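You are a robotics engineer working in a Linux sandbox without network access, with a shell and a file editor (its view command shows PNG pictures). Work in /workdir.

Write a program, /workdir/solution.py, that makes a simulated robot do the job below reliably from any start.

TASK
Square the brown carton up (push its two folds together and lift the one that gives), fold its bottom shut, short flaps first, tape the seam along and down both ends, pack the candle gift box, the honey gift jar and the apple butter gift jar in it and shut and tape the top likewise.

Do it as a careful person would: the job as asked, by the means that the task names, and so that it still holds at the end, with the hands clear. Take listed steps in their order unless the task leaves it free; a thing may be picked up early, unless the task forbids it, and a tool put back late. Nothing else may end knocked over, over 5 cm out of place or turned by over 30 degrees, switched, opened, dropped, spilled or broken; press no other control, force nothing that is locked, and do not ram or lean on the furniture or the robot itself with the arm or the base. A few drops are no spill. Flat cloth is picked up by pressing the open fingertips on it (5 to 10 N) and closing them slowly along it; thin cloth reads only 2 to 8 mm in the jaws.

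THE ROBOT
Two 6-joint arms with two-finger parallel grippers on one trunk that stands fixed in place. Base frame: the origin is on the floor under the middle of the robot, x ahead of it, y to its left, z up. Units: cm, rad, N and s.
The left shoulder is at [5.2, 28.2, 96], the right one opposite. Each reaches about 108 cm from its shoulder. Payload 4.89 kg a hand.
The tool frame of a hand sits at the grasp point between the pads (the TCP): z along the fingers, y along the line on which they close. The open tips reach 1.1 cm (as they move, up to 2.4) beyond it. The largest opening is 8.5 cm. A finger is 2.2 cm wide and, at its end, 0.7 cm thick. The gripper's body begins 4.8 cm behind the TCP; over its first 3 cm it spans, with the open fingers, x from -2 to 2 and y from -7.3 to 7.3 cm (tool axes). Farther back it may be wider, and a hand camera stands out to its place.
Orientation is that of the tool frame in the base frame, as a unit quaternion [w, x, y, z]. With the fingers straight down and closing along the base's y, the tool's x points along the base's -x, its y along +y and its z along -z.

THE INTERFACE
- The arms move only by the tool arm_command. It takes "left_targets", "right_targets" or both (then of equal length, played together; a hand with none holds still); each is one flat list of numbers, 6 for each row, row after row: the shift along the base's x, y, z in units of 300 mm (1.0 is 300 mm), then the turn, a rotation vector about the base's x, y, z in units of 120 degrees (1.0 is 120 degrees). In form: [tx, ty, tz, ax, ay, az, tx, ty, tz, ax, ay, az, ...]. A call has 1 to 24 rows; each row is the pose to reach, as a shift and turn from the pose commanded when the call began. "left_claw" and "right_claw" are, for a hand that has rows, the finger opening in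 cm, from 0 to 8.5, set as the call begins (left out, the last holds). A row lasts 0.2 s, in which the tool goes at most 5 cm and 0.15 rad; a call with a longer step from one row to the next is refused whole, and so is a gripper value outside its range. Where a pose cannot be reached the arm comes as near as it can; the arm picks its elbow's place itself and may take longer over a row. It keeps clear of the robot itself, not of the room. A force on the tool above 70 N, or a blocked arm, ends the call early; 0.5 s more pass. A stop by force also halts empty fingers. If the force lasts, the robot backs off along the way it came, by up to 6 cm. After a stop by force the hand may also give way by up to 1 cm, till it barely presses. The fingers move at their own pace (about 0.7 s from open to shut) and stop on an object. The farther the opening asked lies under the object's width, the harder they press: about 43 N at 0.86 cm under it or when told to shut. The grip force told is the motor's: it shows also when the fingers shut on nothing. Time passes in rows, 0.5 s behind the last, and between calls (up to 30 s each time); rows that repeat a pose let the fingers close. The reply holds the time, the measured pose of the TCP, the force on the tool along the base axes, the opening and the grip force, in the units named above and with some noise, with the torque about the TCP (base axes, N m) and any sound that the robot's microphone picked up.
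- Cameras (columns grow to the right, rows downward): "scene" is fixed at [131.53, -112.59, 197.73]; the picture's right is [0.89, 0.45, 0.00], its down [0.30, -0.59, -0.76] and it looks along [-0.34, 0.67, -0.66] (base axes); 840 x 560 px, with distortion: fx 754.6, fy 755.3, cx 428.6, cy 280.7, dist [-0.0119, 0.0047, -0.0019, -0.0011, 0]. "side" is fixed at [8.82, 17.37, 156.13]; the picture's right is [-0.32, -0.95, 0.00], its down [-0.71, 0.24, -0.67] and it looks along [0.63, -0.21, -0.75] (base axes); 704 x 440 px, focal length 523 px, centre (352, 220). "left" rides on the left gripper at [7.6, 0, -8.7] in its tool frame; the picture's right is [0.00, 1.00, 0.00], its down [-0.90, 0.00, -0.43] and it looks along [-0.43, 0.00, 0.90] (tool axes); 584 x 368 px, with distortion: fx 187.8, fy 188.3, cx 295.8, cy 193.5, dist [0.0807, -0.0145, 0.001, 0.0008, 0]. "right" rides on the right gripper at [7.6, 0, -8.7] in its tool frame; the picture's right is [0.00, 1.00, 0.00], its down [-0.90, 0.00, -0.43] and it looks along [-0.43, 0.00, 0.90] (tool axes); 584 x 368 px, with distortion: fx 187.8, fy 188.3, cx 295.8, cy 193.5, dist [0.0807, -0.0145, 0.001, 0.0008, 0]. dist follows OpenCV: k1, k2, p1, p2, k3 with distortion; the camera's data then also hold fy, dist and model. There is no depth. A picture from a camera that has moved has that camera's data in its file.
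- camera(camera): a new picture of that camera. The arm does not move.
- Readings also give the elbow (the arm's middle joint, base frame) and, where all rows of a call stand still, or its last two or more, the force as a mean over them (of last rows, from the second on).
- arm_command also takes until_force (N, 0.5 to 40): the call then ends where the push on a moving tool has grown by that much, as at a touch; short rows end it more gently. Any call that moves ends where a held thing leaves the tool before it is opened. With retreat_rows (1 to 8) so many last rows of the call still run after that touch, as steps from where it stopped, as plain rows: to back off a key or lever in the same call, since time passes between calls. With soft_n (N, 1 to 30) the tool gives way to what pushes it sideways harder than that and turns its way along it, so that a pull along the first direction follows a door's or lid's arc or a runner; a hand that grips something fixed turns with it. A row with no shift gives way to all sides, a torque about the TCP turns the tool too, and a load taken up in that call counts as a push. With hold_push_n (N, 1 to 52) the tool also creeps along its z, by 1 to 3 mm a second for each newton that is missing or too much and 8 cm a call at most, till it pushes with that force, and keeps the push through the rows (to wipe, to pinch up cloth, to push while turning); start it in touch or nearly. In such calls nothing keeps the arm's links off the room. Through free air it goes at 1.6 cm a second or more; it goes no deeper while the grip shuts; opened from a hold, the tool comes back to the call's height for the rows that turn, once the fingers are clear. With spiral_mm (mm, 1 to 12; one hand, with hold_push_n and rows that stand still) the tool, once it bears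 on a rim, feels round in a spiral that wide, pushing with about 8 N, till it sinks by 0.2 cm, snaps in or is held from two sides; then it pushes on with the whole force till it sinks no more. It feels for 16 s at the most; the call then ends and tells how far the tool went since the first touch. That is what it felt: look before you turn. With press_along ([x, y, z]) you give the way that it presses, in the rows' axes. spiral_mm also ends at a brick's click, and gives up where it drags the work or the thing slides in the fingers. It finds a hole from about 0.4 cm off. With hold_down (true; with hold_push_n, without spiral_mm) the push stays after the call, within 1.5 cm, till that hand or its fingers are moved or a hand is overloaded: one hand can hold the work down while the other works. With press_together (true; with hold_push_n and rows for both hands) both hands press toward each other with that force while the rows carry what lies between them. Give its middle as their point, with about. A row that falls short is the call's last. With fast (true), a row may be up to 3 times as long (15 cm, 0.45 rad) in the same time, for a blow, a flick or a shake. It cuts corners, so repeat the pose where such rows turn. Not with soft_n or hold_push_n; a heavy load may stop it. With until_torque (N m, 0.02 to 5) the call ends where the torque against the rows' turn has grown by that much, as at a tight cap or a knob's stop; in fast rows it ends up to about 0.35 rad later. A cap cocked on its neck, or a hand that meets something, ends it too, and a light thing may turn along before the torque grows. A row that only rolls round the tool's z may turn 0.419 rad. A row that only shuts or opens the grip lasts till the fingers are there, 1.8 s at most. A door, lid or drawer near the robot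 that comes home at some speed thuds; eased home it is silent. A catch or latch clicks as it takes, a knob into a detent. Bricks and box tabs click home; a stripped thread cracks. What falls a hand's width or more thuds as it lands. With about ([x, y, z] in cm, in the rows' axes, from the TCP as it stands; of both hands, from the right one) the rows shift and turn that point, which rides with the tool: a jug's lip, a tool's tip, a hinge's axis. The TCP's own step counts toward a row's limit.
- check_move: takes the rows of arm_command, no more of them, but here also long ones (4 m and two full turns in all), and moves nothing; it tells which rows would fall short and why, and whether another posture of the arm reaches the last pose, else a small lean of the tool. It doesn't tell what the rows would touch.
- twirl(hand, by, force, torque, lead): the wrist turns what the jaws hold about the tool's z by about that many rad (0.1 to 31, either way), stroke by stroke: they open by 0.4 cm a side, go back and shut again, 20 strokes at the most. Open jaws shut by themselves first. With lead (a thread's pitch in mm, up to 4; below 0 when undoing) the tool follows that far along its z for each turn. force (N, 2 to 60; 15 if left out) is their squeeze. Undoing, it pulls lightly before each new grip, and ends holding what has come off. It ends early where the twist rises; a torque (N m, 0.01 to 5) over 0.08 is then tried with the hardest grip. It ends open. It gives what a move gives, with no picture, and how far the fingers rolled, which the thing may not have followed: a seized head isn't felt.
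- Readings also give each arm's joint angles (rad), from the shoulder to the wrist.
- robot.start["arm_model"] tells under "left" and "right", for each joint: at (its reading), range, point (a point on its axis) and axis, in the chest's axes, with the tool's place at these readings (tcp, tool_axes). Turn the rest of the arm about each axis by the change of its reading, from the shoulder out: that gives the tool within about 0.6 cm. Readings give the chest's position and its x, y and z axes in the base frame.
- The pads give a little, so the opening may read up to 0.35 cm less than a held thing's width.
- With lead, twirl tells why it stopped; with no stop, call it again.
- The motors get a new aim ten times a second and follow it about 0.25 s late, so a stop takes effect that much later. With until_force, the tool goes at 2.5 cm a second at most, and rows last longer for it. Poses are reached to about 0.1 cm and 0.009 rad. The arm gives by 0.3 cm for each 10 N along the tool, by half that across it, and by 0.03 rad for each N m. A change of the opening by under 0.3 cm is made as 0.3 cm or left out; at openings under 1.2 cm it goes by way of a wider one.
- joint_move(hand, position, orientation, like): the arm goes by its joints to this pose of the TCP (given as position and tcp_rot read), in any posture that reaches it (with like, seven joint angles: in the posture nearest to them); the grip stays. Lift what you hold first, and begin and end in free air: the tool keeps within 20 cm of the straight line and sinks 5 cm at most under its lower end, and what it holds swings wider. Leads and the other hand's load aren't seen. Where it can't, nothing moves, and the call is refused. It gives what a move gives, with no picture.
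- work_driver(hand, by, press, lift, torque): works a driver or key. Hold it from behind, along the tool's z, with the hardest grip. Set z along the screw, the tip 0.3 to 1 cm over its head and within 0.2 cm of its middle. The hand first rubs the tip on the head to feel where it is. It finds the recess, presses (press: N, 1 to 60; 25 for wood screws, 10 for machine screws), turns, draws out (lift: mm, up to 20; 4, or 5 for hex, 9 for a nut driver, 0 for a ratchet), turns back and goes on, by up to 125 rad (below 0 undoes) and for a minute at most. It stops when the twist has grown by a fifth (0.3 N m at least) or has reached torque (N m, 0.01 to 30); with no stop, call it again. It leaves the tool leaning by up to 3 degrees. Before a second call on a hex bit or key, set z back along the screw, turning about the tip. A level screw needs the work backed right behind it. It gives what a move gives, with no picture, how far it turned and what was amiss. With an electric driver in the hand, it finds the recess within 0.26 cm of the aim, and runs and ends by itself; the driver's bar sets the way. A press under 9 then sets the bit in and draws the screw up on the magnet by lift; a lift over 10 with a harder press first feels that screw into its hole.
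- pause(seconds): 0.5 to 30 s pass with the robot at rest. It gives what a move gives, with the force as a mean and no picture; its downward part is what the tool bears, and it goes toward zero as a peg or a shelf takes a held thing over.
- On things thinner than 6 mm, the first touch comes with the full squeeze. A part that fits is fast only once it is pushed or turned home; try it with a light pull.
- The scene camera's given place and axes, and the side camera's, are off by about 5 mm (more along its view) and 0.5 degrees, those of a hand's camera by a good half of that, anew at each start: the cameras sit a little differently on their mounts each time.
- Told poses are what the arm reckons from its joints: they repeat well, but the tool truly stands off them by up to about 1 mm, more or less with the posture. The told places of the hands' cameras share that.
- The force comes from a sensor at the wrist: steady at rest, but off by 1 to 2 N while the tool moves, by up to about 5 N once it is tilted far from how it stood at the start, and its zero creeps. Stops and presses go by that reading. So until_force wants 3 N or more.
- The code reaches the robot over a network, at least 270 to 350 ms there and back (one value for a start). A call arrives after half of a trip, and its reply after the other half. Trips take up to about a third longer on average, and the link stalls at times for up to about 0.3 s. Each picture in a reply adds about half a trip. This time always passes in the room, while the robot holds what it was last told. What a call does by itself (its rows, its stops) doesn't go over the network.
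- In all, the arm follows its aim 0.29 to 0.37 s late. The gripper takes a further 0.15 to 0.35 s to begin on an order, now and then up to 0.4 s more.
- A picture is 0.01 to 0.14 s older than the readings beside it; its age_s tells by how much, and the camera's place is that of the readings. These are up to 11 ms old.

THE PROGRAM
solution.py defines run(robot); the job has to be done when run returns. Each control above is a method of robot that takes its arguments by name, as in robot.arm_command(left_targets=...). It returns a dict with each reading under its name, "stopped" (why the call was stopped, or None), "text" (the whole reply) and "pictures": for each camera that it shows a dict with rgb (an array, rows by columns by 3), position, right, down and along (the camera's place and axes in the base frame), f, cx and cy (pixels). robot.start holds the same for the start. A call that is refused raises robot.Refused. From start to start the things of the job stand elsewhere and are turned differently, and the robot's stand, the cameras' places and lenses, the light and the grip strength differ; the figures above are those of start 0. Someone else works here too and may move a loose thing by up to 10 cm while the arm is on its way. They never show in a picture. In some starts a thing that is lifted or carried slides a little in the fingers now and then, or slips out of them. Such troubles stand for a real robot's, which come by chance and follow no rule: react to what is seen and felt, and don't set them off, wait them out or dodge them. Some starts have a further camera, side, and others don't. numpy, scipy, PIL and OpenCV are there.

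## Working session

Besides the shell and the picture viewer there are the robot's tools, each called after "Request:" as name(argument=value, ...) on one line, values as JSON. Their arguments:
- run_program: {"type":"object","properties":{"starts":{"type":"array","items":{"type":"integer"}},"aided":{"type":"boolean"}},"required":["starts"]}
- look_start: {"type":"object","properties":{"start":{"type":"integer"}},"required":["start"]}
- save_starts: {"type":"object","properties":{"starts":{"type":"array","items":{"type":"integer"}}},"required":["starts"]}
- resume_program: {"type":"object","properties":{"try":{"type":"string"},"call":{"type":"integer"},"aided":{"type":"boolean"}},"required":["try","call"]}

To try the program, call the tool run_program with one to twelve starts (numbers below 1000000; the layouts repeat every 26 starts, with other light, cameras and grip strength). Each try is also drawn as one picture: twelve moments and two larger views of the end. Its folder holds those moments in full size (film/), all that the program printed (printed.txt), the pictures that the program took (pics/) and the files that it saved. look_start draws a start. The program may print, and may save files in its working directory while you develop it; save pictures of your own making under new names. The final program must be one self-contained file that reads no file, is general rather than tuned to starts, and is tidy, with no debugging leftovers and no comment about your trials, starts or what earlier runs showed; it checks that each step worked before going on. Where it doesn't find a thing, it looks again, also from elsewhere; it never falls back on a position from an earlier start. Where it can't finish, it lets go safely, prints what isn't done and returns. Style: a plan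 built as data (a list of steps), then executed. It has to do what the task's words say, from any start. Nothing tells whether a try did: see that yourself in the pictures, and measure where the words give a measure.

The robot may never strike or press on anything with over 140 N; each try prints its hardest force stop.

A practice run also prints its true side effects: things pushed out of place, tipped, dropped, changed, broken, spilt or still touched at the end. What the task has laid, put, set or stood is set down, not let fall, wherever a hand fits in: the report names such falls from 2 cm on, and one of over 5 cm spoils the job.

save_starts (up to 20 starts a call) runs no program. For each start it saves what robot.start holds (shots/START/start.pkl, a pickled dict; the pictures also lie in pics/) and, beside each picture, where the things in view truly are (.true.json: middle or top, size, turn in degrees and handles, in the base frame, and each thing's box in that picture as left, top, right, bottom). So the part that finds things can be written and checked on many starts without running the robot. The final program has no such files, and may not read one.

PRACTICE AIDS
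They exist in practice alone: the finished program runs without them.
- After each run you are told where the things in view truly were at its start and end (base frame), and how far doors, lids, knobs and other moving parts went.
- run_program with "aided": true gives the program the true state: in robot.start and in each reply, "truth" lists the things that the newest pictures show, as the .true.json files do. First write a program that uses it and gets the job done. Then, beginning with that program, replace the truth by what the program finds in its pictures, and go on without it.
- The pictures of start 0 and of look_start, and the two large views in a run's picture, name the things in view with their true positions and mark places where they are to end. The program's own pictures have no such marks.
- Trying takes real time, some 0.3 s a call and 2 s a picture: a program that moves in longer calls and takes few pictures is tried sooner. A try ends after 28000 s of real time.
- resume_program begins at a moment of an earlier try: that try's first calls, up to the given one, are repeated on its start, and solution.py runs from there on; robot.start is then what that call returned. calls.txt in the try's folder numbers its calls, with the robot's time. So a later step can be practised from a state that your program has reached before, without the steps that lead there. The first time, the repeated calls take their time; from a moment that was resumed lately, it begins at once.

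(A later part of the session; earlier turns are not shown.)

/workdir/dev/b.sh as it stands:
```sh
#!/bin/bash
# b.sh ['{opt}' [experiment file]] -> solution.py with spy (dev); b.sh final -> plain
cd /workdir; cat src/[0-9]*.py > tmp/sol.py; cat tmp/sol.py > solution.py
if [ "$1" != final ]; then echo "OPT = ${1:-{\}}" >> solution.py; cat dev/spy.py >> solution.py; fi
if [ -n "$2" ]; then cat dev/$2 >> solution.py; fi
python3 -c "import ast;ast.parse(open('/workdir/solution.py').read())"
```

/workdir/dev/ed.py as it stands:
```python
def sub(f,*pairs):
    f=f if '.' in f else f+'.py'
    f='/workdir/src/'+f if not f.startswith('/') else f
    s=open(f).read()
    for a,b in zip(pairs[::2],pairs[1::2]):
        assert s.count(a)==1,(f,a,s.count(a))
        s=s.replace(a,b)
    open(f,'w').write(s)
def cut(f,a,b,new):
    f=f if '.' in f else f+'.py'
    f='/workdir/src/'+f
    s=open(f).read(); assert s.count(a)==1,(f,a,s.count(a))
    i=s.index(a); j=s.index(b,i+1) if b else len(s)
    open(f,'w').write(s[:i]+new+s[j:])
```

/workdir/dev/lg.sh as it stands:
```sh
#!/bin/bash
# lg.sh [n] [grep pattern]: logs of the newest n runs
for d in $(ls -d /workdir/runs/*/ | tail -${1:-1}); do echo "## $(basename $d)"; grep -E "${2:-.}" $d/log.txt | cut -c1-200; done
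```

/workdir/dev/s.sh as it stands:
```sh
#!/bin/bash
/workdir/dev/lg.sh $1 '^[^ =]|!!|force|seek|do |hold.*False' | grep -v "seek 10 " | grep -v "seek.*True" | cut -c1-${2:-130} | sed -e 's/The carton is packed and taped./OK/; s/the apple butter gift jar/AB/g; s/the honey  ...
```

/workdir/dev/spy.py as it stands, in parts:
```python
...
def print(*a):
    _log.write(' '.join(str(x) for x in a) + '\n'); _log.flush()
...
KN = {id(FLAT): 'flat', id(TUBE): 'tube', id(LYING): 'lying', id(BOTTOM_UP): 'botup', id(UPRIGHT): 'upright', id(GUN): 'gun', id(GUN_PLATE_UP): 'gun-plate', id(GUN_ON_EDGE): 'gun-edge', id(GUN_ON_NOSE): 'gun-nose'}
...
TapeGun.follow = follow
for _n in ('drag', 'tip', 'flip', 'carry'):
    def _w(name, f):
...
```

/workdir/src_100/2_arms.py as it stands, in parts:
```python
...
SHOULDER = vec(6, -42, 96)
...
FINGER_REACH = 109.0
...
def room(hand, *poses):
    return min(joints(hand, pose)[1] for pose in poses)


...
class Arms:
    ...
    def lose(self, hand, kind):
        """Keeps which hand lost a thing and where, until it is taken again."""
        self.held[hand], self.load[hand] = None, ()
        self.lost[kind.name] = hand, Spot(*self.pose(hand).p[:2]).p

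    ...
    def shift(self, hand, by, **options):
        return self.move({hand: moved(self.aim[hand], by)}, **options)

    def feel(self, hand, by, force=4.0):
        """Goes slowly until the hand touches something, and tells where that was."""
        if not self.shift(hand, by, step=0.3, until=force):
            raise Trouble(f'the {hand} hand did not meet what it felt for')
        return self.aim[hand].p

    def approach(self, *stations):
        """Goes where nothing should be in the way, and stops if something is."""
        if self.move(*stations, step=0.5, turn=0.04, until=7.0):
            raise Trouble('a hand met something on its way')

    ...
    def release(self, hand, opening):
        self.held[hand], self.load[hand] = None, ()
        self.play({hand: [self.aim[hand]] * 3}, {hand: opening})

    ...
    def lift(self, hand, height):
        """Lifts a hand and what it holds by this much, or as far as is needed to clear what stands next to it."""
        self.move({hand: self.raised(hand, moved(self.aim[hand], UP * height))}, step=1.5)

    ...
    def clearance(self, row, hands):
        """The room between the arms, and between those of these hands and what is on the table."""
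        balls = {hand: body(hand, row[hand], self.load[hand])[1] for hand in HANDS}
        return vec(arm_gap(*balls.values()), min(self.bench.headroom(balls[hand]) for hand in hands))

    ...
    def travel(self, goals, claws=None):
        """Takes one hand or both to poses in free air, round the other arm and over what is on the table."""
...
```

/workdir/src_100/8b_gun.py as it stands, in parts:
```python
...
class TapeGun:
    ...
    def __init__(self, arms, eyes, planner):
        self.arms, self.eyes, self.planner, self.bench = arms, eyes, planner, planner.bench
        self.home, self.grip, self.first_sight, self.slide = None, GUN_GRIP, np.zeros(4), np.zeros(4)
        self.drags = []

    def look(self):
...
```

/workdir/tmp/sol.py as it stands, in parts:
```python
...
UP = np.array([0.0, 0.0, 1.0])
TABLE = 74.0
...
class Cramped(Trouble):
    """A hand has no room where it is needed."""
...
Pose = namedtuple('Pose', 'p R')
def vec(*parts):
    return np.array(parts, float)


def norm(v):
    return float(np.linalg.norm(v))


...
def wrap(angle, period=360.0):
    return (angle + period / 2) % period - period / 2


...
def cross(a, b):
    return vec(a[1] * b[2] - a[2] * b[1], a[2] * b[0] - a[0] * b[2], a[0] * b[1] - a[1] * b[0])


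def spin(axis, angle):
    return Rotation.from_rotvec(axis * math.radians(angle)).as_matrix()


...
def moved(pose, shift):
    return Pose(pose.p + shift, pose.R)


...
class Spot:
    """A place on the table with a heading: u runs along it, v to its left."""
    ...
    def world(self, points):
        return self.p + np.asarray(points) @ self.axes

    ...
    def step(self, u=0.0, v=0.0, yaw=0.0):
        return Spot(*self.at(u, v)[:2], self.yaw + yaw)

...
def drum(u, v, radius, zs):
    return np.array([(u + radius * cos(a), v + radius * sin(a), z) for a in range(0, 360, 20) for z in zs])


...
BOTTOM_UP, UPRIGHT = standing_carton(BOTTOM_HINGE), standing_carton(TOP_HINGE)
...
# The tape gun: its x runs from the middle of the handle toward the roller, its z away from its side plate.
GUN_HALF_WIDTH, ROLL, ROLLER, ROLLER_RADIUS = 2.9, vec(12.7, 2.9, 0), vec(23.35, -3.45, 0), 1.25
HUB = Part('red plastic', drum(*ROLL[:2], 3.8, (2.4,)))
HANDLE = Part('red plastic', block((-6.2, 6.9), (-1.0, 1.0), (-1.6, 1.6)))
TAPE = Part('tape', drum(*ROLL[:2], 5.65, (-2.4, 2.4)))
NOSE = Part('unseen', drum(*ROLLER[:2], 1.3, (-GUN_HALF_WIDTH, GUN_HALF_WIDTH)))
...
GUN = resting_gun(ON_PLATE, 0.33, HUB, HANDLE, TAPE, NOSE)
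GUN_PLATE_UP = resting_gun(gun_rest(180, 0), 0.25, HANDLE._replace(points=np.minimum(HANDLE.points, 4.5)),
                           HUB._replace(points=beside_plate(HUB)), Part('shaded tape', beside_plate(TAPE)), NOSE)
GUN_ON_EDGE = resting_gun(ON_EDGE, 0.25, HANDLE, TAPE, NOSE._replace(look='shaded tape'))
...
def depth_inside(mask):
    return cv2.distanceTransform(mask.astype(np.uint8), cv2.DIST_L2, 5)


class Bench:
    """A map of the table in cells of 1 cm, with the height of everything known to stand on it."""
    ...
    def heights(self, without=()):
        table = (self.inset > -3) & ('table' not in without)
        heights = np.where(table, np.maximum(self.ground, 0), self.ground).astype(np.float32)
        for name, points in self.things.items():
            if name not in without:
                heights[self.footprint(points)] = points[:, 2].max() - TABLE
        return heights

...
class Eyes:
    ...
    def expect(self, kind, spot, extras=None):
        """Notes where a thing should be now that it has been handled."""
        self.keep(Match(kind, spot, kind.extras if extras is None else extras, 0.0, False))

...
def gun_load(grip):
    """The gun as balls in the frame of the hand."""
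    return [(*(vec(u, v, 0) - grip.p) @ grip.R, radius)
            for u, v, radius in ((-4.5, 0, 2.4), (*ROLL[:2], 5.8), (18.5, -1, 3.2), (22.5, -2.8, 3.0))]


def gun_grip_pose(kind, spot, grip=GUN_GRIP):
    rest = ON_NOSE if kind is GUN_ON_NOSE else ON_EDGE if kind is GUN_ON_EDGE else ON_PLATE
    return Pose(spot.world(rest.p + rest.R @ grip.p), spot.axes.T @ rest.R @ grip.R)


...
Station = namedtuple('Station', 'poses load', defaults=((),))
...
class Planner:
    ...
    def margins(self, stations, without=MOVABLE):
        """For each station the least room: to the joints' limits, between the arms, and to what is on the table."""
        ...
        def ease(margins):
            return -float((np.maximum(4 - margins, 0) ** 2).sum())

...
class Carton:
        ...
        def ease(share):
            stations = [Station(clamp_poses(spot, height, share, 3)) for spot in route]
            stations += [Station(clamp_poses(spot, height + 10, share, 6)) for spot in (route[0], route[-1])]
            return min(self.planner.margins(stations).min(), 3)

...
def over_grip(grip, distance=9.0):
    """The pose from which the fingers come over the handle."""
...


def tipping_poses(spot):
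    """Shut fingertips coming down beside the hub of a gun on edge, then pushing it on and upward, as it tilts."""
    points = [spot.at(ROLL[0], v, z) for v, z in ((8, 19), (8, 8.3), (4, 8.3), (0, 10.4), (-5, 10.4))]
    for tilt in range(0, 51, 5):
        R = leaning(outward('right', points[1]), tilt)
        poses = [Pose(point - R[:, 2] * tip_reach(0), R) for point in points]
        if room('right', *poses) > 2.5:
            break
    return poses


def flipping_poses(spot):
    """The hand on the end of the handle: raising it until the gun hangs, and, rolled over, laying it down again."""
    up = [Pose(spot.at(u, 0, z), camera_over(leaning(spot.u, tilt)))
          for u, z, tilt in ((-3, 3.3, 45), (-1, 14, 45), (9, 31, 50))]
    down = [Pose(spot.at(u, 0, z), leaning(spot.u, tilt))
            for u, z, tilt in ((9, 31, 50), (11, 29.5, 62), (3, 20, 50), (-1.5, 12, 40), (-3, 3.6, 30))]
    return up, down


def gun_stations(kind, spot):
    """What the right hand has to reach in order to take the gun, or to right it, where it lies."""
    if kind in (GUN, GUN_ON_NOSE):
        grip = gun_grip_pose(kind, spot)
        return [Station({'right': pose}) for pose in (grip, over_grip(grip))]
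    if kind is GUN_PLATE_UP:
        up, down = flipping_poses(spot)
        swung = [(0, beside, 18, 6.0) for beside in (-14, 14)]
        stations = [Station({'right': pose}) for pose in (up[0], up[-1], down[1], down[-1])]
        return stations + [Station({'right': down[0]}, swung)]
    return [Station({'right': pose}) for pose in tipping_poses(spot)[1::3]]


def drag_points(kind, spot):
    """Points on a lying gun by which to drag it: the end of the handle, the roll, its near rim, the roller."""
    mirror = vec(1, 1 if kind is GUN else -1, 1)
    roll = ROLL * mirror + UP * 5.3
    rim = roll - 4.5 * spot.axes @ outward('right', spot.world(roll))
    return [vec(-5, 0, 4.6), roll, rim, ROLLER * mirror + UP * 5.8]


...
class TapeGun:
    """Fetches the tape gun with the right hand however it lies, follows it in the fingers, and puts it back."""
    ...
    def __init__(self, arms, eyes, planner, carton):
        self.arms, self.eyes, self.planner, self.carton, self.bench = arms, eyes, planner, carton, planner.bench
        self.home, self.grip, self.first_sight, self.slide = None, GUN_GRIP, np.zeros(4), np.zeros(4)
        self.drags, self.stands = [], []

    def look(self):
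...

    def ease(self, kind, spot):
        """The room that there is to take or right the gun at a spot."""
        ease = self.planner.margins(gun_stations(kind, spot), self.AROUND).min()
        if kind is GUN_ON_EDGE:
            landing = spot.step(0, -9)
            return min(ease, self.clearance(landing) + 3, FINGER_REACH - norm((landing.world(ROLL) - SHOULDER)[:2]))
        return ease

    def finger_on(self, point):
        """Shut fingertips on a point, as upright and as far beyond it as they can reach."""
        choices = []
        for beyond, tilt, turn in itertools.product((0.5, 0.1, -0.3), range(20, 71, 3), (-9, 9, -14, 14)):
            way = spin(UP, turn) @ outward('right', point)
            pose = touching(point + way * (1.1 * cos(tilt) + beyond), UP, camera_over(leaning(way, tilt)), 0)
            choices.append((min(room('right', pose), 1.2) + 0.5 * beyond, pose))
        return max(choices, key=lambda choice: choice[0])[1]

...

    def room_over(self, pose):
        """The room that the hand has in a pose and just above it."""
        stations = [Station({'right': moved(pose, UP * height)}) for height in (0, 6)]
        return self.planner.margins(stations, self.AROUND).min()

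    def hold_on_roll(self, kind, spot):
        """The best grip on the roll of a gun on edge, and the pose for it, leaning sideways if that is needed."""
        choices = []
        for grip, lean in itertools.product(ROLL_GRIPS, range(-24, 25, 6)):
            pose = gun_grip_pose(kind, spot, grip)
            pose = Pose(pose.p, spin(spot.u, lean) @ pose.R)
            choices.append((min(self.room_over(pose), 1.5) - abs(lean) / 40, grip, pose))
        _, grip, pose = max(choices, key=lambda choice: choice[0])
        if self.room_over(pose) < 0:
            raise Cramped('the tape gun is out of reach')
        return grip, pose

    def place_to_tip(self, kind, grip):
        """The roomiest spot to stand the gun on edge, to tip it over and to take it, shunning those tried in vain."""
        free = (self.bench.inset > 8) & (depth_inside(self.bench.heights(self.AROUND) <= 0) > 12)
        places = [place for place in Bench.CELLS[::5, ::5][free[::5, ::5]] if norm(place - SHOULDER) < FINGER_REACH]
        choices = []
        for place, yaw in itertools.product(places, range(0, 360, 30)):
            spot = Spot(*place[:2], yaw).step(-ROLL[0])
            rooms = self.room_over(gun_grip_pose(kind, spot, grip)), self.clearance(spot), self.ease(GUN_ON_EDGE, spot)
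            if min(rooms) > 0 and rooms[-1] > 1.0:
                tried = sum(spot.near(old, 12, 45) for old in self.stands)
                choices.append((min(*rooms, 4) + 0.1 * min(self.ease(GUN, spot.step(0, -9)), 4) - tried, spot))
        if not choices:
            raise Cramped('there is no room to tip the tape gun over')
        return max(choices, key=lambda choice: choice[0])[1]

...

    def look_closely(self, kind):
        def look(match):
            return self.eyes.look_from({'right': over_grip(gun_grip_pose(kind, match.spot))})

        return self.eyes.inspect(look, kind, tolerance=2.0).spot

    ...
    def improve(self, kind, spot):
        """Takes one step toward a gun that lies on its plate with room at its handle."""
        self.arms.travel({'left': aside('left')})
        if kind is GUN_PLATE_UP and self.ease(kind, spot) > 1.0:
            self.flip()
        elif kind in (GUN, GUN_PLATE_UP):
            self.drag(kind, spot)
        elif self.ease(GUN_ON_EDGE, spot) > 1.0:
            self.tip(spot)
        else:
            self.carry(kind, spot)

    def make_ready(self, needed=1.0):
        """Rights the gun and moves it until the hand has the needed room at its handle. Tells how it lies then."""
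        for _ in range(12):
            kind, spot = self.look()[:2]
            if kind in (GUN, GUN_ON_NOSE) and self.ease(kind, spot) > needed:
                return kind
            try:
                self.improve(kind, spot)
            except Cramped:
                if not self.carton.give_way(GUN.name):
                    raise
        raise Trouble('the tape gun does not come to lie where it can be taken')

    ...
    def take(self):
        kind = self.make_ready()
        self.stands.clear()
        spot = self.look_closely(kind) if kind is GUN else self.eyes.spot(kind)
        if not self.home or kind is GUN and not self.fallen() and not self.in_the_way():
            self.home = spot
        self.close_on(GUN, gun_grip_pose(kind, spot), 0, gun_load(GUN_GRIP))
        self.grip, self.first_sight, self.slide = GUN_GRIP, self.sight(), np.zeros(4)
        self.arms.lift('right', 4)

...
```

```bash
cd /workdir; cp -r src src_108; cat > tmp/e.py <<'E'
import sys; sys.path.insert(0,'/workdir/dev')
from ed import *
cut('8b_gun', 'def tipping_poses', 'def flipping_poses', '''def laying_poses(spot, grip):
    """The hand on the roll, leaning the gun so far over that it sinks onto its plate at this spot, and drawn back."""
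    flat = gun_grip_pose(GUN, spot, grip)
    rim, turn = spot.world(ROLL) + ROLL_RADIUS * flat.R[:, 2], spin(cross(UP, flat.R[:, 2]), 40)
    return [Pose(rim + turn @ (flat.p - back * flat.R[:, 2] - rim), turn @ flat.R) for back in (0, 9)]


''')
cut('8b_gun', 'def gun_stations', 'def drag_points', '''def gun_stations(kind, spot):
    """What the right hand has to reach in order to take the gun, or to turn it over, where it lies."""
    if kind is GUN_PLATE_UP:
        up, down = flipping_poses(spot)
        swung = [(0, beside, 18, 6.0) for beside in (-14, 14)]
        stations = [Station({'right': pose}) for pose in (up[0], up[-1], down[1], down[-1])]
        return stations + [Station({'right': down[0]}, swung)]
    grip = gun_grip_pose(kind, spot)
    return [Station({'right': pose}) for pose in (grip, over_grip(grip))]


''')
cut('8b_gun', '    def ease(self, kind, spot):', '    def finger_on', '''    def ease(self, kind, spot):
        """The room that there is to take the gun, or to turn it over, at a spot."""
        return self.planner.margins(gun_stations(kind, spot), self.AROUND).min()

''')
cut('8b_gun', '    def room_over', '    def hold_on_roll', '''    def room_over(self, *poses):
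        """The room that the hand has in these poses and just above them."""
        stations = [Station({'right': moved(pose, UP * height)}) for pose in poses for height in (0, 6)]
        return self.planner.margins(stations, self.AROUND).min()

''')
cut('8b_gun', '    def place_to_tip', '    def look_closely', '''    def place_to_lay(self, grip):
        """The roomiest spot to lay the gun down from a grip on its roll, and to take it by its handle."""
        free = (self.bench.inset > 8) & (depth_inside(self.bench.heights(self.AROUND) <= 0) > 8)
        places = [place for place in Bench.CELLS[::5, ::5][free[::5, ::5]] if norm(place - SHOULDER) < FINGER_REACH]
        choices = []
        for place, yaw in itertools.product(places, range(0, 360, 30)):
            spot = Spot(*place[:2], yaw).step(*-ROLL[:2])
            if self.clearance(spot) > 1:
                least = min(self.room_over(*laying_poses(spot, grip)), self.clearance(spot))
                choices.append((min(least, 4) + 0.3 * min(self.ease(GUN, spot), 4), least, spot))
        choices = [choice for choice in choices if choice[1] > 0.5]
        if not choices:
            raise Cramped('there is no room to lay the tape gun down')
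        return max(choices, key=lambda choice: choice[0])[2]

    def lay_down(self, kind, spot):
        """Takes a gun that stands on edge by its roll, and lays it on its plate where there is room."""
        arms, (grip, pose) = self.arms, self.hold_on_roll(kind, spot)
        goal = self.place_to_lay(grip)
        leaning_over, drawn_back = laying_poses(goal, grip)
        arms.travel({'right': moved(pose, UP * 6)}, {'right': 8.5})
        arms.approach({'right': pose})
        arms.grip('right', kind, 4.0, 2 * GUN_HALF_WIDTH - 0.3, gun_load(grip))
        try:
            arms.lift('right', 4)
            arms.travel({'right': moved(leaning_over, UP * 6)})
            self.eyes.expect(GUN, goal)
        finally:
            if arms.held['right']:
                arms.feel('right', -UP * (arms.aim['right'].p[2] - TABLE - 5))
                arms.release('right', 8.5)
                arms.lose('right', GUN)
        arms.shift('right', drawn_back.p - leaning_over.p, step=1.0)

''')
cut('8b_gun', '        elif self.ease(GUN_ON_EDGE, spot) > 1.0:', '    def make_ready', '''        else:
            self.lay_down(kind, spot)

''')
sub('8b_gun', "        self.drags, self.stands = [], []\n", "        self.drags = []\n", "        self.stands.clear()\n", "")
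sub('3_sight', "GUN_HALF_WIDTH, ROLL, ROLLER, ROLLER_RADIUS = 2.9, vec(12.7, 2.9, 0), vec(23.35, -3.45, 0), 1.25\n",
 "GUN_HALF_WIDTH = 2.9\nROLL, ROLL_RADIUS = vec(12.7, 2.9, 0), 5.65\nROLLER, ROLLER_RADIUS = vec(23.35, -3.45, 0), 1.25\n",
 "drum(*ROLL[:2], 5.65, (-2.4, 2.4))", "drum(*ROLL[:2], ROLL_RADIUS, (-2.4, 2.4))")
sub('/workdir/dev/spy.py', "('drag', 'tip', 'flip', 'carry')", "('drag', 'flip', 'lay_down')")
E
python3 tmp/e.py; grep -n 'FINGER_REACH\|SHOULDER' src/*.py | cut -c1-160; sed -n '/^class Arms/,$p' src/2_arms.py
```

```text
src/2_arms.py:3:SHOULDER = vec(6, -42, 96)
src/2_arms.py:5:FINGER_REACH = 109.0
src/2_arms.py:30:    wrist = mirror @ pose.p - TOOL * z - SHOULDER
src/2_arms.py:54:    elbow = SHOULDER + UPPER_ARM * (ahead * math.sin(q[1]) + UP * math.cos(q[1]))
src/2_arms.py:60:    arm = [(*(SHOULDER + (elbow - SHOULDER) * k + 13.8 * beside), 6.2) for k in (0, 0.25, 0.5, 0.75, 1.0)]
src/2_arms.py:61:    arm += [(*point, 6.2) for point in (SHOULDER, elbow, elbow + 6 * beside)]
src/2_arms.py:79:    inward = unit((MIRROR[hand] @ SHOULDER - pose.p) * vec(1, 1, 0))
src/2_arms.py:88:    offset = MIRROR[hand] @ point - SHOULDER
src/2_arms.py:110:    place = SHOULDER + 49 * heading(-turn) + UP * 12
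src/8b_gun.py:147:        places = [place for place in Bench.CELLS[::5, ::5][free[::5, ::5]] if norm(place - SHOULDER) < FINGER_REACH]
class Arms:
    """Both arms, with the poses that they were last told to take."""

    def __init__(self, robot, bench):
        self.robot, self.bench, self.reply = robot, bench, robot.start
        self.aim = {hand: self.pose(hand) for hand in HANDS}
        self.held, self.load = dict.fromkeys(HANDS), dict.fromkeys(HANDS, ())
        self.heard, self.lost = '', {}

    def pose(self, hand):
        w, x, y, z = self.reply[hand + '_tcp_rot']
        return Pose(vec(*self.reply[hand + '_position']), Rotation.from_quat([x, y, z, w]).as_matrix())

    def force(self, hand):
        return vec(*self.reply[hand + '_contact_force'])

    def opening(self, hand):
        return self.reply[hand + '_grip_width']

    def holds(self, hand):
        return self.opening(hand) > 1.2 and self.reply[hand + '_grip_force'] > 3

    def take_reply(self, reply):
        self.reply = reply
        self.heard += ' '.join(re.findall(r'heard:.*', reply['text']))
        for hand in HANDS:
            if self.held[hand] and not self.holds(hand):
                kind = self.held[hand]
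                self.lose(hand, kind)
                raise Slipped(f'the {kind.name} has slipped from the {hand} hand')

    def lose(self, hand, kind):
        """Keeps which hand lost a thing and where, until it is taken again."""
        self.held[hand], self.load[hand] = None, ()
        self.lost[kind.name] = hand, Spot(*self.pose(hand).p[:2]).p

    def wait(self, seconds):
        self.take_reply(self.robot.pause(seconds=seconds))

    def play(self, paths, claws=None, until=None):
        """Plays rows of poses, as many for each hand. Tells whether a touch of `until` newtons ended them."""
        count, done = len(next(iter(paths.values()))), 0
        extras = {hand + '_claw': float(opening) for hand, opening in (claws or {}).items()}
        while done < count:
            call = dict(extras, until_force=until) if until else dict(extras)
            for hand, path in paths.items():
                start = self.aim[hand]
                call[hand + '_targets'] = [float(x) for pose in path[done:done + 24]
                                           for x in (*(pose.p - start.p) / 30, *twist(start.R, pose.R) * 3 / math.tau)]
            try:
                reply = self.robot.arm_command(**call)
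            except self.robot.Refused as refusal:
                raise Trouble(f'a move was refused: {refusal}')
            self.reply, extras = reply, {}
            stopped, short = reply['stopped'], 'out of reach' in reply['text']
            self.aim.update({hand: path[done:done + 24][-1] for hand, path in paths.items()})
            self.aim.update({hand: self.pose(hand) for hand in (HANDS if stopped else paths if short else ())})
            self.take_reply(reply)
            if stopped and until and 'force on the tool changed' in stopped:
                return True
            if stopped and 'left the tool' not in stopped:
                raise Trouble(f'an arm was stopped: {stopped}')
            if stopped:
                done += max(int(re.search(r'row (\d+)', stopped)[1]) - 1, 0)
            else:
                done += 24
                if short and any(norm(self.aim[hand].p - path[:done][-1].p) > 0.7 for hand, path in paths.items()):
                    raise Trouble('a pose was out of reach')
        return False

    def move(self, *stations, step=3.0, turn=0.12, claws=None, until=None):
        """Goes straight through stations, each with a pose for one hand or both; gently with a thing in hand."""
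        last = {hand: self.aim[hand] for hand in stations[0]}
        paths = {hand: [] for hand in last}
        if any(self.held[hand] for hand in last):
            step, turn = min(step, 1.5), min(turn, 0.06)
        for station in stations:
            count = max(rows_needed(last[hand], station[hand], step, turn) for hand in last)
            for hand in last:
                paths[hand] += between(last[hand], station[hand], count)
            last = station
        return self.play(paths, claws, until)

    def shift(self, hand, by, **options):
        return self.move({hand: moved(self.aim[hand], by)}, **options)

    def feel(self, hand, by, force=4.0):
        """Goes slowly until the hand touches something, and tells where that was."""
        if not self.shift(hand, by, step=0.3, until=force):
            raise Trouble(f'the {hand} hand did not meet what it felt for')
        return self.aim[hand].p

    def approach(self, *stations):
        """Goes where nothing should be in the way, and stops if something is."""
        if self.move(*stations, step=0.5, turn=0.04, until=7.0):
            raise Trouble('a hand met something on its way')

    def grip(self, hand, kind, opening, width, load):
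        """Shuts the fingers on a thing of this width; the load is given as balls in the tool's frame."""
        self.play({hand: [self.aim[hand]] * 4}, {hand: opening})
        if not self.holds(hand) or abs(self.opening(hand) - width) > 0.7:
            self.lose(hand, kind)
            self.release(hand, 8.5)
            raise Trouble(f'the {hand} hand did not get hold of the {kind.name}')
        self.held[hand], self.load[hand] = kind, load
        self.lost.pop(kind.name, None)
        self.bench.note(kind.name, None)

    def release(self, hand, opening):
        self.held[hand], self.load[hand] = None, ()
        self.play({hand: [self.aim[hand]] * 3}, {hand: opening})

    def headroom(self, hand, pose):
        return self.bench.headroom(body(hand, joints(hand, pose)[0], self.load[hand])[1])

    def raised(self, hand, pose):
        """The pose, as much higher as is needed to keep the arm off what is on the table."""
        choices = [pose, *(within_reach(hand, moved(pose, UP * height)) for height in range(3, 31, 3))]
        return next((choice for choice in choices if self.headroom(hand, choice) > 0), choices[-1])

    def lift(self, hand, height):
        """Lifts a hand and what it holds by this much, or as far as is needed to clear what stands next to it."""
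        self.move({hand: self.raised(hand, moved(self.aim[hand], UP * height))}, step=1.5)

    def back_off(self, hand):
        """Lifts a hand clear of whatever it was at."""
        pose = self.aim[hand]
        if self.held[hand] and self.headroom(hand, pose) > 1.5:
            return
        if pose.p[2] < TABLE + 32:
            self.move({hand: within_reach(hand, moved(pose, UP * min(TABLE + 32 - pose.p[2], 12)))}, step=1.5)

    def swing(self, hand, goal, opening, turn=0.12):
        """Goes by the joints, which turns the wrist whichever way its limits allow."""
        start, end = joints(hand, self.aim[hand])[0], joints(hand, goal)[0]
        self.move(*({hand: body(hand, q)[0]} for q in np.linspace(start, end, 12)[1:-1]), {hand: goal},
                  turn=turn, claws={hand: opening})

    def route(self, goals, level, order):
        """Joint angles, row by row, that lead to the goals by way of the given height."""
        now = {hand: joints(hand, self.aim[hand])[0] for hand in HANDS}
        legs = {}
        for hand, goal in goals.items():
            high = [within_reach(hand, moved(pose, UP * (level - pose.p[2]))) if pose.p[2] < level else pose
                    for pose in (self.aim[hand], goal)]
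            legs[hand] = [joints(hand, pose)[0] for pose in (*high, goal)]
        steps = [(0, HANDS)] + [(1, hands) for hands in order] + [(2, HANDS)]
        rows = []
        for leg, hands in steps:
            target = {hand: legs[hand][leg] if hand in hands and hand in goals else now[hand] for hand in HANDS}
            change = {hand: target[hand] - now[hand] for hand in HANDS}
            count = math.ceil(max(np.abs(change[hand] * (3, 2.5, 1.5, 1, 1, 0.8)).max() for hand in HANDS) / 0.1)
            rows += [{hand: now[hand] + change[hand] * k / count for hand in HANDS} for k in range(1, count + 1)]
            now = target
        return rows

    def clearance(self, row, hands):
        """The room between the arms, and between those of these hands and what is on the table."""
        balls = {hand: body(hand, row[hand], self.load[hand])[1] for hand in HANDS}
        return vec(arm_gap(*balls.values()), min(self.bench.headroom(balls[hand]) for hand in hands))

    def free_route(self, goals):
        """The lowest route that leaves enough room, or failing that the roomiest; None if even that is too tight."""
        first, last = (self.clearance({hand: joints(hand, poses.get(hand, self.aim[hand]))[0] for hand in HANDS}, goals)
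                       for poses in ({}, goals))
        if last[0] < -1.5:
            return None
        wanted = np.minimum(np.minimum(first, last) - 0.3, 3.0)
        orders = [[HANDS], [['left'], ['right']], [['right'], ['left']]] if len(goals) == 2 else [[HANDS]]
        best = -math.inf, None
        for level, order in itertools.product((0, 14, 22, 30, 38, 46), orders):
            rows = self.route(goals, TABLE + level, order)
            clear = np.min([last, *(self.clearance(row, goals) for row in rows[::2])], axis=0)
            if (clear >= wanted).all():
                return rows
            best = max(best, ((clear - np.minimum(wanted, 0)).min(), rows), key=lambda choice: choice[0])
        return best[1] if best[0] > -1 else None

    def travel(self, goals, claws=None):
        """Takes one hand or both to poses in free air, round the other arm and over what is on the table."""
        if min(room(hand, goal) for hand, goal in goals.items()) < 0:
            raise Trouble('a pose is out of reach')
        for goals in (goals, *({hand: goals.get(hand, aside(hand, turn)) for hand in HANDS} for turn in (0, 40))):
            rows = self.free_route(goals)
            if rows is not None:
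                break
        else:
            raise Trouble('there is no free way for the arms')
        self.move(*({hand: body(hand, row[hand])[0] for hand in goals} for row in rows[:-1]), goals, goals,
                  step=4.5, turn=0.14, claws=claws)
        self.aim.update({hand: self.pose(hand) for hand in goals})
```

```bash
cd /workdir; cat > dev/x_tip2.py <<'E'

def experiment(job):
    gun = job.gun
    gun.home = Spot(103.2, -41.5, 6)
    job.eyes.expect(BOTTOM_UP, job.planner.work, (90, 90, 90, 90))
    job.eyes.expect(GUN_ON_EDGE, Spot(88.9, -34.1, -30))
    print('ready', KN[id(gun.make_ready())], CLOCK[1])
_ptl = TapeGun.place_to_lay
def ptl(s, grip):
    t = _time.process_time(); g = _ptl(s, grip); print('   goal', g.p.round(1), wrap(g.yaw), 'ease %.1f' % s.ease(GUN, g), 'cpu %.1f' % (_time.process_time() - t)); return g
TapeGun.place_to_lay = ptl
E
dev/b.sh '{"resume": ("107_start10", 518), "state": 119}' x_tip2.py
```

```text
(no output)
```

Request:
resume_program(try="107_start10", call=518, aided=true)

```text
start 10: the program ran to its end; ended at 1549 s after 55 calls; force stops 0; side effects: none; picture: runs/110_start10/film.png
truly, at the start (base frame, cm): candle gift box middle [67.3, 4.6, 75.6], turned -43.0 degrees; brown carton inside top [74.8, -13.1, 81.8], turned -73.0 degrees; honey gift jar middle [75.3, 9.3, 77.0], turned -157.0 degrees; apple butter gift jar middle [52.2, 2.6, 77.0], turned -158.0 degrees; brown carton back bottom flap middle [75.1, -28.7, 75.1], turned to 0.0 degrees (shut 90.0, open 0.0); brown carton right bottom flap middle [76.5, -31.9, 74.4], turned to -0.0 degrees (shut 90.0, open 0.0); brown carton front bottom flap middle [70.6, -14.4, 74.2], turned to 0.0 degrees (shut 90.0, open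 0.0); brown carton left bottom flap middle [69.9, -10.9, 74.8], turned to 0.0 degrees (shut 90.0, open 0.0); brown carton back wall middle [84.1, -25.9, 75.1], turned to 178.0 degrees (shut 90.0, open 0.0); brown carton right wall middle [85.1, -29.3, 74.4], turned to 2.0 degrees (shut 90.0, open 0.0)
truly, at the end (base frame, cm): brown carton middle [59.2, -14.9, 87.1], turned -49.0 degrees; candle gift box middle [59.8, 22.4, 75.6], turned -172.0 degrees; brown carton inside top [65.0, -9.8, 92.1], turned -49.0 degrees; honey gift jar middle [76.0, 22.0, 77.0], turned 163.0 degrees; apple butter gift jar middle [38.6, 14.6, 77.0], turned -145.0 degrees; red tape gun middle [104.4, -42.4, 76.9], turned -35.0 degrees; brown carton right wall middle [72.5, -18.4, 87.1], turned to 88.5 degrees (shut 90.0, open 0.0); brown carton right bottom flap middle [70.0, -15.5, 92.2], turned to 92.5 degrees (shut 90.0, open 0.0); brown carton right top flap middle [72.5, -18.4, 78.2], turned to -0.2 degrees (shut 90.0, open 0.0)
truly, parts that move: brown carton back bottom flap turns from 90 (shut) to 0 (open) degrees: 0 at the start, 0 to 90.4 on the way, 90.4 at the end; brown carton right bottom flap turns from 90 (shut) to 0 (open) degrees: -0 at the start, -0 to 92.5 on the way, 92.5 at the end; brown carton front bottom flap turns from 90 (shut) to 0 (open) degrees: 0 at the start, 0 to 90.4 on the way, 90.4 at the end; brown carton left bottom flap turns from 90 (shut) to 0 (open) degrees: 0 at the start, 0 to 93.2 on the way, 93.2 at the end; brown carton back wall turns from 90 (shut) to 0 (open) degrees: 178 at the start, 91.5 to 178 on the way, 91.5 at the end; brown carton right wall turns from 90 (shut) to 0 (open) degrees: 2 at the start, 2 to 88.5 on the way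, 88.5 at the end; brown carton right top flap turns from 90 (shut) to 0 (open) degrees: -0.2 at the start, -0.2 to -0.2 on the way, -0.2 at the end; brown carton back top flap turns from 90 (shut) to 0 (open) degrees: 1.2 at the start, 1.2 to 1.2 on the way, 1.2 at the end
```

```bash
cd /workdir; dev/lg.sh 1; cut -c1-150 runs/110_start10/forces.txt | grep lay_down | sed 's/ l \[.* r \[/ r [/'
```

```text
## 110_start10
   see 522 gun-edge 89.0 -34.1 -30  s173.16 err -0.1 0.4 0 tilt 90
   do 523 lay_down
   goal [ 96.1 -40.5  74. ] -60.0 ease 6.5 cpu 1.2
   see 535 gun-plate 96.8 -39.8 -43  s163.88 err -0.3 0.6 -2 tilt 174
   see 539 gun-plate 96.9 -39.4 -43  s167.69 err -0.3 0.5 -3 tilt 176
   do 540 drag
   see 552 gun-plate 95.6 -39.8 -33  s163.63 err -0.2 0.5 -2 tilt 174
   do 553 flip
   see 555 gun-plate 96.3 -38.9 -34  s67.41 err -0.4 -0.4 -1 tilt 176
   see 573 gun 95.9 -38.9 -36  s324.66 err -0.4 0.3 1 tilt 0
ready gun 573
Not done: tape the bottom; lay the carton on its side; stand it on its bottom; spread the long top flaps; pack the candle gift box; pack the honey gift jar; pack the apple butter gift jar; fold the sh
524 1410 lay_down.travel r [45.5  1.  14.5] F[-1 -1  0] w8.5 g0 
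525 1414 lay_down.approach r [45.5  0.9  8.5] F[-1 -1  0] w8.5 g0 
526 1416 lay_down.grip r [45.5  0.9  8.6] F[-1 -1  2] w5.8 g43 
527 1418 lay_down.lift r [45.5  0.9 12.5] F[-1 -1 -5] w5.8 g43 
528 1423 lay_down.travel r [56.8 -1.2 13.8] F[-4 -2 -6] w5.8 g44 
529 1428 lay_down.feel r [56.8 -1.2  9. ] F[-4 -3 -5] w5.8 g44 stopped in row 19 (right hand): the force on 
530 1430 lay_down.release r [56.8 -1.3  9. ] F[-4 -3 -2] w8.5 g0 
531 1433 improve.lay_down r [55.5 -8.  14.8] F[-4 -2 -1] w8.5 g0 
```

```bash
cd /workdir; cat >> dev/x_drop.py <<'E'
_ptl = TapeGun.place_to_lay
def ptl(s, grip):
    g = _ptl(s, grip); print('   do goal', g.p.round(1)[:2], wrap(g.yaw), 'ease %.1f' % s.ease(GUN, g)); return g
TapeGun.place_to_lay = ptl
E
dev/b.sh '{"drops": (6,0), "until": "lay the carton on its side", "seed": 2, "phases": ["travel", "travel", "down"]}' x_drop.py
```

```text
(no output)
```

Request:
run_program(starts=[4,13,9,20], aided=true)

```text
start 4: the program ran to its end; ended at 1627 s after 607 calls; force stops 0; side effects: none; picture: runs/111_start4/film.png
truly, at the start (base frame, cm): brown carton middle [38.5, -50.5, 74.2], turned -88.0 degrees; candle gift box middle [45.9, -13.2, 75.6], turned -161.0 degrees; brown carton inside top [33.5, -50.7, 81.8], turned -88.0 degrees; honey gift jar middle [47.9, -29.1, 77.0], turned 128.0 degrees; apple butter gift jar middle [35.1, -27.9, 77.0], turned 146.0 degrees; brown carton left wall middle [38.4, -47.0, 74.8], turned to 2.0 degrees (shut 90.0, open 0.0); brown carton left top flap middle [47.4, -46.7, 74.8], turned to 0.0 degrees (shut 90.0, open 0.0); brown carton front top flap middle [47.9, -50.2, 74.2], turned to 0.0 degrees (shut 90.0, open 0.0); brown carton left bottom flap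 middle [29.4, -47.4, 74.8], turned to 0.0 degrees (shut 90.0, open 0.0); brown carton front bottom flap middle [29.1, -50.9, 74.2], turned to 0.0 degrees (shut 90.0, open 0.0); brown carton back wall middle [39.0, -65.5, 75.1], turned to 178.0 degrees (shut 90.0, open 0.0); brown carton back top flap middle [48.4, -65.2, 75.1], turned to 0.0 degrees (shut 90.0, open 0.0); brown carton back bottom flap middle [29.7, -65.9, 75.1], turned to 0.0 degrees (shut 90.0, open 0.0); brown carton right wall middle [39.2, -69.0, 74.4], turned to 2.0 degrees (shut 90.0, open 0.0); brown carton right top flap middle [48.1, -68.7, 74.4], turned to -0.0 degrees (shut 90.0, open 0.0); brown carton right bottom flap middle [30.2, -69.4, 74.4], turned to -0.0 degrees (shut 90.0, open 0.0)
truly, at the end (base frame, cm): brown carton middle [49.3, -18.4, 87.1], turned -51.0 degrees; candle gift box middle [50.2, -108.5, 75.6], turned 13.0 degrees; brown carton inside top [55.2, -13.6, 92.1], turned -51.0 degrees; honey gift jar middle [86.4, -20.0, 77.0], turned 129.0 degrees; apple butter gift jar middle [78.3, -31.7, 77.0], turned 145.0 degrees; red tape gun middle [62.2, -93.0, 77.6], turned 49.0 degrees; leaflet middle [88.3, -67.8, 87.3], turned -96.0 degrees
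truly, parts that move: brown carton left wall turns from 90 (shut) to 0 (open) degrees: 2 at the start, 2 to 133 on the way, 88.3 at the end; brown carton left top flap turns from 90 (shut) to 0 (open) degrees: 0 at the start, 0 to 0 on the way, -0 at the end; brown carton front top flap turns from 90 (shut) to 0 (open) degrees: 0 at the start, -0.1 to 1.1 on the way, 0.2 at the end; brown carton left bottom flap turns from 90 (shut) to 0 (open) degrees: 0 at the start, 0 to 144.3 on the way, 91.6 at the end; brown carton front bottom flap turns from 90 (shut) to 0 (open) degrees: 0 at the start, 0 to 90.4 on the way, 90.3 at the end; brown carton back wall turns from 90 (shut) to 0 (open) degrees: 178 at the start, 47 to 178 on the way, 91.7 at the end; brown carton back top flap turns from 90 (shut) to 0 (open) degrees: 0 at the start, -0.5 to 0.6 on the way, 0.6 at the end; brown carton back bottom flap turns from 90 (shut) to 0 (open) degrees: 0 at the start, 0 to 90.5 on the way, 90.5 at the end

start 13: the program ran to its end; ended at 1937 s after 734 calls; force stops 0; side effects: none; picture: runs/111_start13/film.png
truly, at the start (base frame, cm): brown carton middle [36.3, -54.7, 74.2], turned -90.0 degrees; candle gift box middle [60.2, -21.0, 75.6], turned -92.0 degrees; brown carton inside top [31.3, -54.7, 81.8], turned -90.0 degrees; honey gift jar middle [47.4, -32.5, 77.0], turned 12.0 degrees; apple butter gift jar middle [38.7, -28.5, 77.0], turned 140.0 degrees; brown carton left top flap middle [45.3, -51.2, 74.8], turned to 0.0 degrees (shut 90.0, open 0.0); brown carton front top flap middle [45.7, -54.8, 74.2], turned to 0.0 degrees (shut 90.0, open 0.0); brown carton back top flap middle [45.6, -69.8, 75.1], turned to 0.0 degrees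 (shut 90.0, open 0.0); brown carton left wall middle [36.3, -51.2, 74.8], turned to 2.0 degrees (shut 90.0, open 0.0); brown carton right top flap middle [45.2, -73.3, 74.4], turned to -0.0 degrees (shut 90.0, open 0.0); brown carton back wall middle [36.2, -69.7, 75.1], turned to 178.0 degrees (shut 90.0, open 0.0); brown carton right wall middle [36.2, -73.3, 74.4], turned to 2.0 degrees (shut 90.0, open 0.0); leaflet middle [87.2, -64.4, 87.3], turned -82.0 degrees; brown carton left bottom flap middle [27.3, -51.2, 74.8], turned to 0.0 degrees (shut 90.0, open 0.0); brown carton front bottom flap middle [26.9, -54.7, 74.2], turned to 0.0 degrees (shut 90.0, open 0.0); brown carton back bottom flap middle [26.9, -69.7, 75.1], turned to 0.0 degrees (shut 90.0, open 0.0)
truly, at the end (base frame, cm): brown carton middle [50.6, -19.0, 87.1], turned -50.0 degrees; candle gift box middle [64.0, -108.1, 75.6], turned -30.0 degrees; brown carton inside top [56.5, -14.1, 92.1], turned -50.0 degrees; honey gift jar middle [82.2, -28.0, 77.0], turned 12.0 degrees; apple butter gift jar middle [32.0, -2.0, 77.0], turned 140.0 degrees; red tape gun middle [46.6, -85.9, 76.9], turned 86.0 degrees
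truly, parts that move: brown carton left top flap turns from 90 (shut) to 0 (open) degrees: 0 at the start, 0 to 0.3 on the way, 0.3 at the end; brown carton front top flap turns from 90 (shut) to 0 (open) degrees: 0 at the start, 0 to 1.5 on the way, 0.4 at the end; brown carton back top flap turns from 90 (shut) to 0 (open) degrees: 0 at the start, 0 to 1.6 on the way, 1.3 at the end; brown carton left wall turns from 90 (shut) to 0 (open) degrees: 2 at the start, 2 to 134 on the way, 88.3 at the end; brown carton right top flap turns from 90 (shut) to 0 (open) degrees: -0 at the start, -0 to 1.2 on the way, 1.2 at the end; brown carton back wall turns from 90 (shut) to 0 (open) degrees: 178 at the start, 46 to 178 on the way, 91.7 at the end; brown carton right wall turns from 90 (shut) to 0 (open) degrees: 2 at the start, 2 to 134 on the way, 88.3 at the end; brown carton left bottom flap turns from 90 (shut) to 0 (open) degrees: 0 at the start, 0 to 148.3 on the way, 90.7 at the end

start 9: the program ran to its end; ended at 898 s after 378 calls; force stops 0; side effects: gift gun on the floor; picture: runs/111_start9/film.png
truly, at the start (base frame, cm): brown carton middle [70.9, -8.2, 74.2], turned -29.0 degrees; candle gift box middle [86.1, 10.3, 75.6], turned -159.0 degrees; brown carton inside top [68.5, -12.6, 81.8], turned -29.0 degrees; honey gift jar middle [64.2, 12.8, 77.0], turned -163.0 degrees; apple butter gift jar middle [54.4, 17.3, 77.0], turned -157.0 degrees; brown carton back bottom flap middle [79.5, -23.6, 75.1], turned to 0.0 degrees (shut 90.0, open 0.0); brown carton front bottom flap middle [66.4, -16.5, 74.2], turned to 0.0 degrees (shut 90.0, open 0.0); brown carton left bottom flap middle [63.5, -14.4, 74.8], turned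 to 0.0 degrees (shut 90.0, open 0.0); brown carton right bottom flap middle [82.8, -25.0, 74.4], turned to -0.0 degrees (shut 90.0, open 0.0); brown carton left top flap middle [72.1, 1.4, 74.8], turned to 0.0 degrees (shut 90.0, open 0.0); brown carton front top flap middle [75.4, 0.0, 74.2], turned to 0.0 degrees (shut 90.0, open 0.0); brown carton back wall middle [84.0, -15.4, 75.1], turned to 178.0 degrees (shut 90.0, open 0.0); brown carton left wall middle [67.8, -6.5, 74.8], turned to 2.0 degrees (shut 90.0, open 0.0); brown carton right wall middle [87.1, -17.1, 74.4], turned to 2.0 degrees (shut 90.0, open 0.0)
truly, at the end (base frame, cm): brown carton middle [61.6, -12.2, 87.1], turned -43.0 degrees; candle gift box middle [74.3, 28.0, 75.6], turned 0.0 degrees; brown carton inside top [66.8, -6.6, 92.1], turned -43.0 degrees; honey gift jar middle [82.2, 16.0, 77.0], turned -123.0 degrees; apple butter gift jar middle [54.1, 24.0, 77.0], turned -137.0 degrees; brown carton right bottom flap middle [72.3, -11.7, 92.2], turned to 91.9 degrees (shut 90.0, open 0.0); brown carton back bottom flap middle [69.7, -3.9, 92.7], turned to 90.4 degrees (shut 90.0, open 0.0); brown carton right wall middle [75.1, -14.3, 87.1], turned to 89.0 degrees (shut 90.0, open 0.0); brown carton back wall middle [72.3, -1.2, 87.1], turned to 91.0 degrees (shut 90.0, open 0.0); brown carton front bottom flap middle [64.2, -9.4, 92.7], turned to 90.4 degrees (shut 90.0, open 0.0); brown carton right top flap middle [75.1, -14.3, 78.2], turned to 0.0 degrees (shut 90.0, open 0.0); brown carton back top flap middle [72.3, -1.2, 77.8], turned to 0.6 degrees (shut 90.0, open 0.0); brown carton left wall middle [58.8, 1.0, 87.1], turned to 89.0 degrees (shut 90.0, open 0.0); brown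 carton front top flap middle [61.6, -12.1, 77.8], turned to 0.1 degrees (shut 90.0, open 0.0); leaflet middle [109.4, 19.7, 87.3], turned -36.0 degrees; brown carton left top flap middle [58.8, 1.0, 78.2], turned to 0.3 degrees (shut 90.0, open 0.0)
truly, parts that move: brown carton back bottom flap turns from 90 (shut) to 0 (open) degrees: 0 at the start, 0 to 90.4 on the way, 90.4 at the end; brown carton front bottom flap turns from 90 (shut) to 0 (open) degrees: 0 at the start, 0 to 90.4 on the way, 90.4 at the end; brown carton left bottom flap turns from 90 (shut) to 0 (open) degrees: 0 at the start, 0 to 149.1 on the way, 91.1 at the end; brown carton right bottom flap turns from 90 (shut) to 0 (open) degrees: -0 at the start, -0.1 to 151.4 on the way, 91.9 at the end; brown carton left top flap turns from 90 (shut) to 0 (open) degrees: 0 at the start, 0 to 0.4 on the way, 0.3 at the end; brown carton front top flap turns from 90 (shut) to 0 (open) degrees: 0 at the start, 0 to 1 on the way, 0.1 at the end; brown carton back wall turns from 90 (shut) to 0 (open) degrees: 178 at the start, 46 to 178 on the way, 91 at the end; brown carton left wall turns from 90 (shut) to 0 (open) degrees: 2 at the start, 2 to 134 on the way, 89 at the end

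start 20: the program ran to its end; ended at 1738 s after 681 calls; force stops 0; side effects: none; picture: runs/111_start20/film.png
truly, at the start (base frame, cm): brown carton middle [76.7, -18.7, 74.2], turned -45.0 degrees; candle gift box middle [64.8, 11.7, 75.6], turned 151.0 degrees; brown carton inside top [73.2, -22.2, 81.8], turned -45.0 degrees; honey gift jar middle [75.9, 4.7, 77.0], turned 125.0 degrees; apple butter gift jar middle [63.5, -0.8, 77.0], turned 89.0 degrees; brown carton left bottom flap middle [67.9, -22.6, 74.8], turned to 0.0 degrees (shut 90.0, open 0.0); brown carton front bottom flap middle [70.1, -25.4, 74.2], turned to 0.0 degrees (shut 90.0, open 0.0); brown carton back bottom flap middle [80.7, -36.0, 75.1], turned to 0.0 degrees (shut 90.0, open 0.0); brown carton left wall middle [74.2, -16.3, 74.8], turned to 2.0 degrees (shut 90.0, open 0.0); brown carton right bottom flap middle [83.4, -38.2, 74.4], turned to -0.0 degrees (shut 90.0, open 0.0); brown carton back wall middle [87.3, -29.3, 75.1], turned to 178.0 degrees (shut 90.0, open 0.0); brown carton right wall middle [89.8, -31.8, 74.4], turned to 2.0 degrees (shut 90.0, open 0.0); brown carton left top flap middle [80.6, -9.9, 74.8], turned to 0.0 degrees (shut 90.0, open 0.0); brown carton front top flap middle [83.4, -12.1, 74.2], turned to 0.0 degrees (shut 90.0, open 0.0); brown carton back top flap middle [94.0, -22.7, 75.1], turned to 0.0 degrees (shut 90.0, open 0.0)
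truly, at the end (base frame, cm): brown carton middle [59.7, -15.3, 87.1], turned -44.0 degrees; candle gift box middle [63.9, 24.0, 75.6], turned 179.0 degrees; brown carton inside top [65.0, -9.8, 92.1], turned -44.0 degrees; honey gift jar middle [80.2, 16.0, 77.0], turned 145.0 degrees; brown carton left bottom flap middle [59.8, -4.7, 92.0], turned to 94.2 degrees (shut 90.0, open 0.0); brown carton left wall middle [57.1, -2.0, 87.1], turned to 89.6 degrees (shut 90.0, open 0.0); brown carton front bottom flap middle [62.3, -12.6, 92.7], turned to 90.4 degrees (shut 90.0, open 0.0); brown carton back bottom flap middle [67.8, -7.1, 92.7], turned to 90.4 degrees (shut 90.0, open 0.0); red tape gun middle [111.2, -46.4, 76.9], turned 31.0 degrees; brown carton left top flap middle [57.1, -2.1, 78.2], turned to 0.4 degrees (shut 90.0, open 0.0); brown carton back wall middle [70.4, -4.4, 87.1], turned to 90.4 degrees (shut 90.0, open 0.0); brown carton right bottom flap middle [70.3, -15.0, 92.2], turned to 91.9 degrees (shut 90.0, open 0.0); brown carton front top flap middle [59.7, -15.3, 77.8], turned to 0.4 degrees (shut 90.0, open 0.0); brown carton back top flap middle [70.4, -4.5, 77.8], turned to 1.2 degrees (shut 90.0, open 0.0); brown carton right wall middle [73.1, -17.7, 87.1], turned to 89.6 degrees (shut 90.0, open 0.0); brown carton right top flap middle [73.1, -17.7, 78.2], turned to -0.0 degrees (shut 90.0, open 0.0)
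truly, parts that move: brown carton left bottom flap turns from 90 (shut) to 0 (open) degrees: 0 at the start, 0 to 155.1 on the way, 94.2 at the end; brown carton front bottom flap turns from 90 (shut) to 0 (open) degrees: 0 at the start, 0 to 90.5 on the way, 90.4 at the end; brown carton back bottom flap turns from 90 (shut) to 0 (open) degrees: 0 at the start, 0 to 90.5 on the way, 90.4 at the end; brown carton left wall turns from 90 (shut) to 0 (open) degrees: 2 at the start, 2 to 133.6 on the way, 89.6 at the end; brown carton right bottom flap turns from 90 (shut) to 0 (open) degrees: -0 at the start, -0.1 to 145.3 on the way, 91.9 at the end; brown carton back wall turns from 90 (shut) to 0 (open) degrees: 178 at the start, 46.4 to 178 on the way, 90.4 at the end; brown carton right wall turns from 90 (shut) to 0 (open) degrees: 2 at the start, 2 to 133.6 on the way, 89.6 at the end; brown carton left top flap turns from 90 (shut) to 0 (open) degrees: 0 at the start, 0 to 0.4 on the way, 0.4 at the end
```

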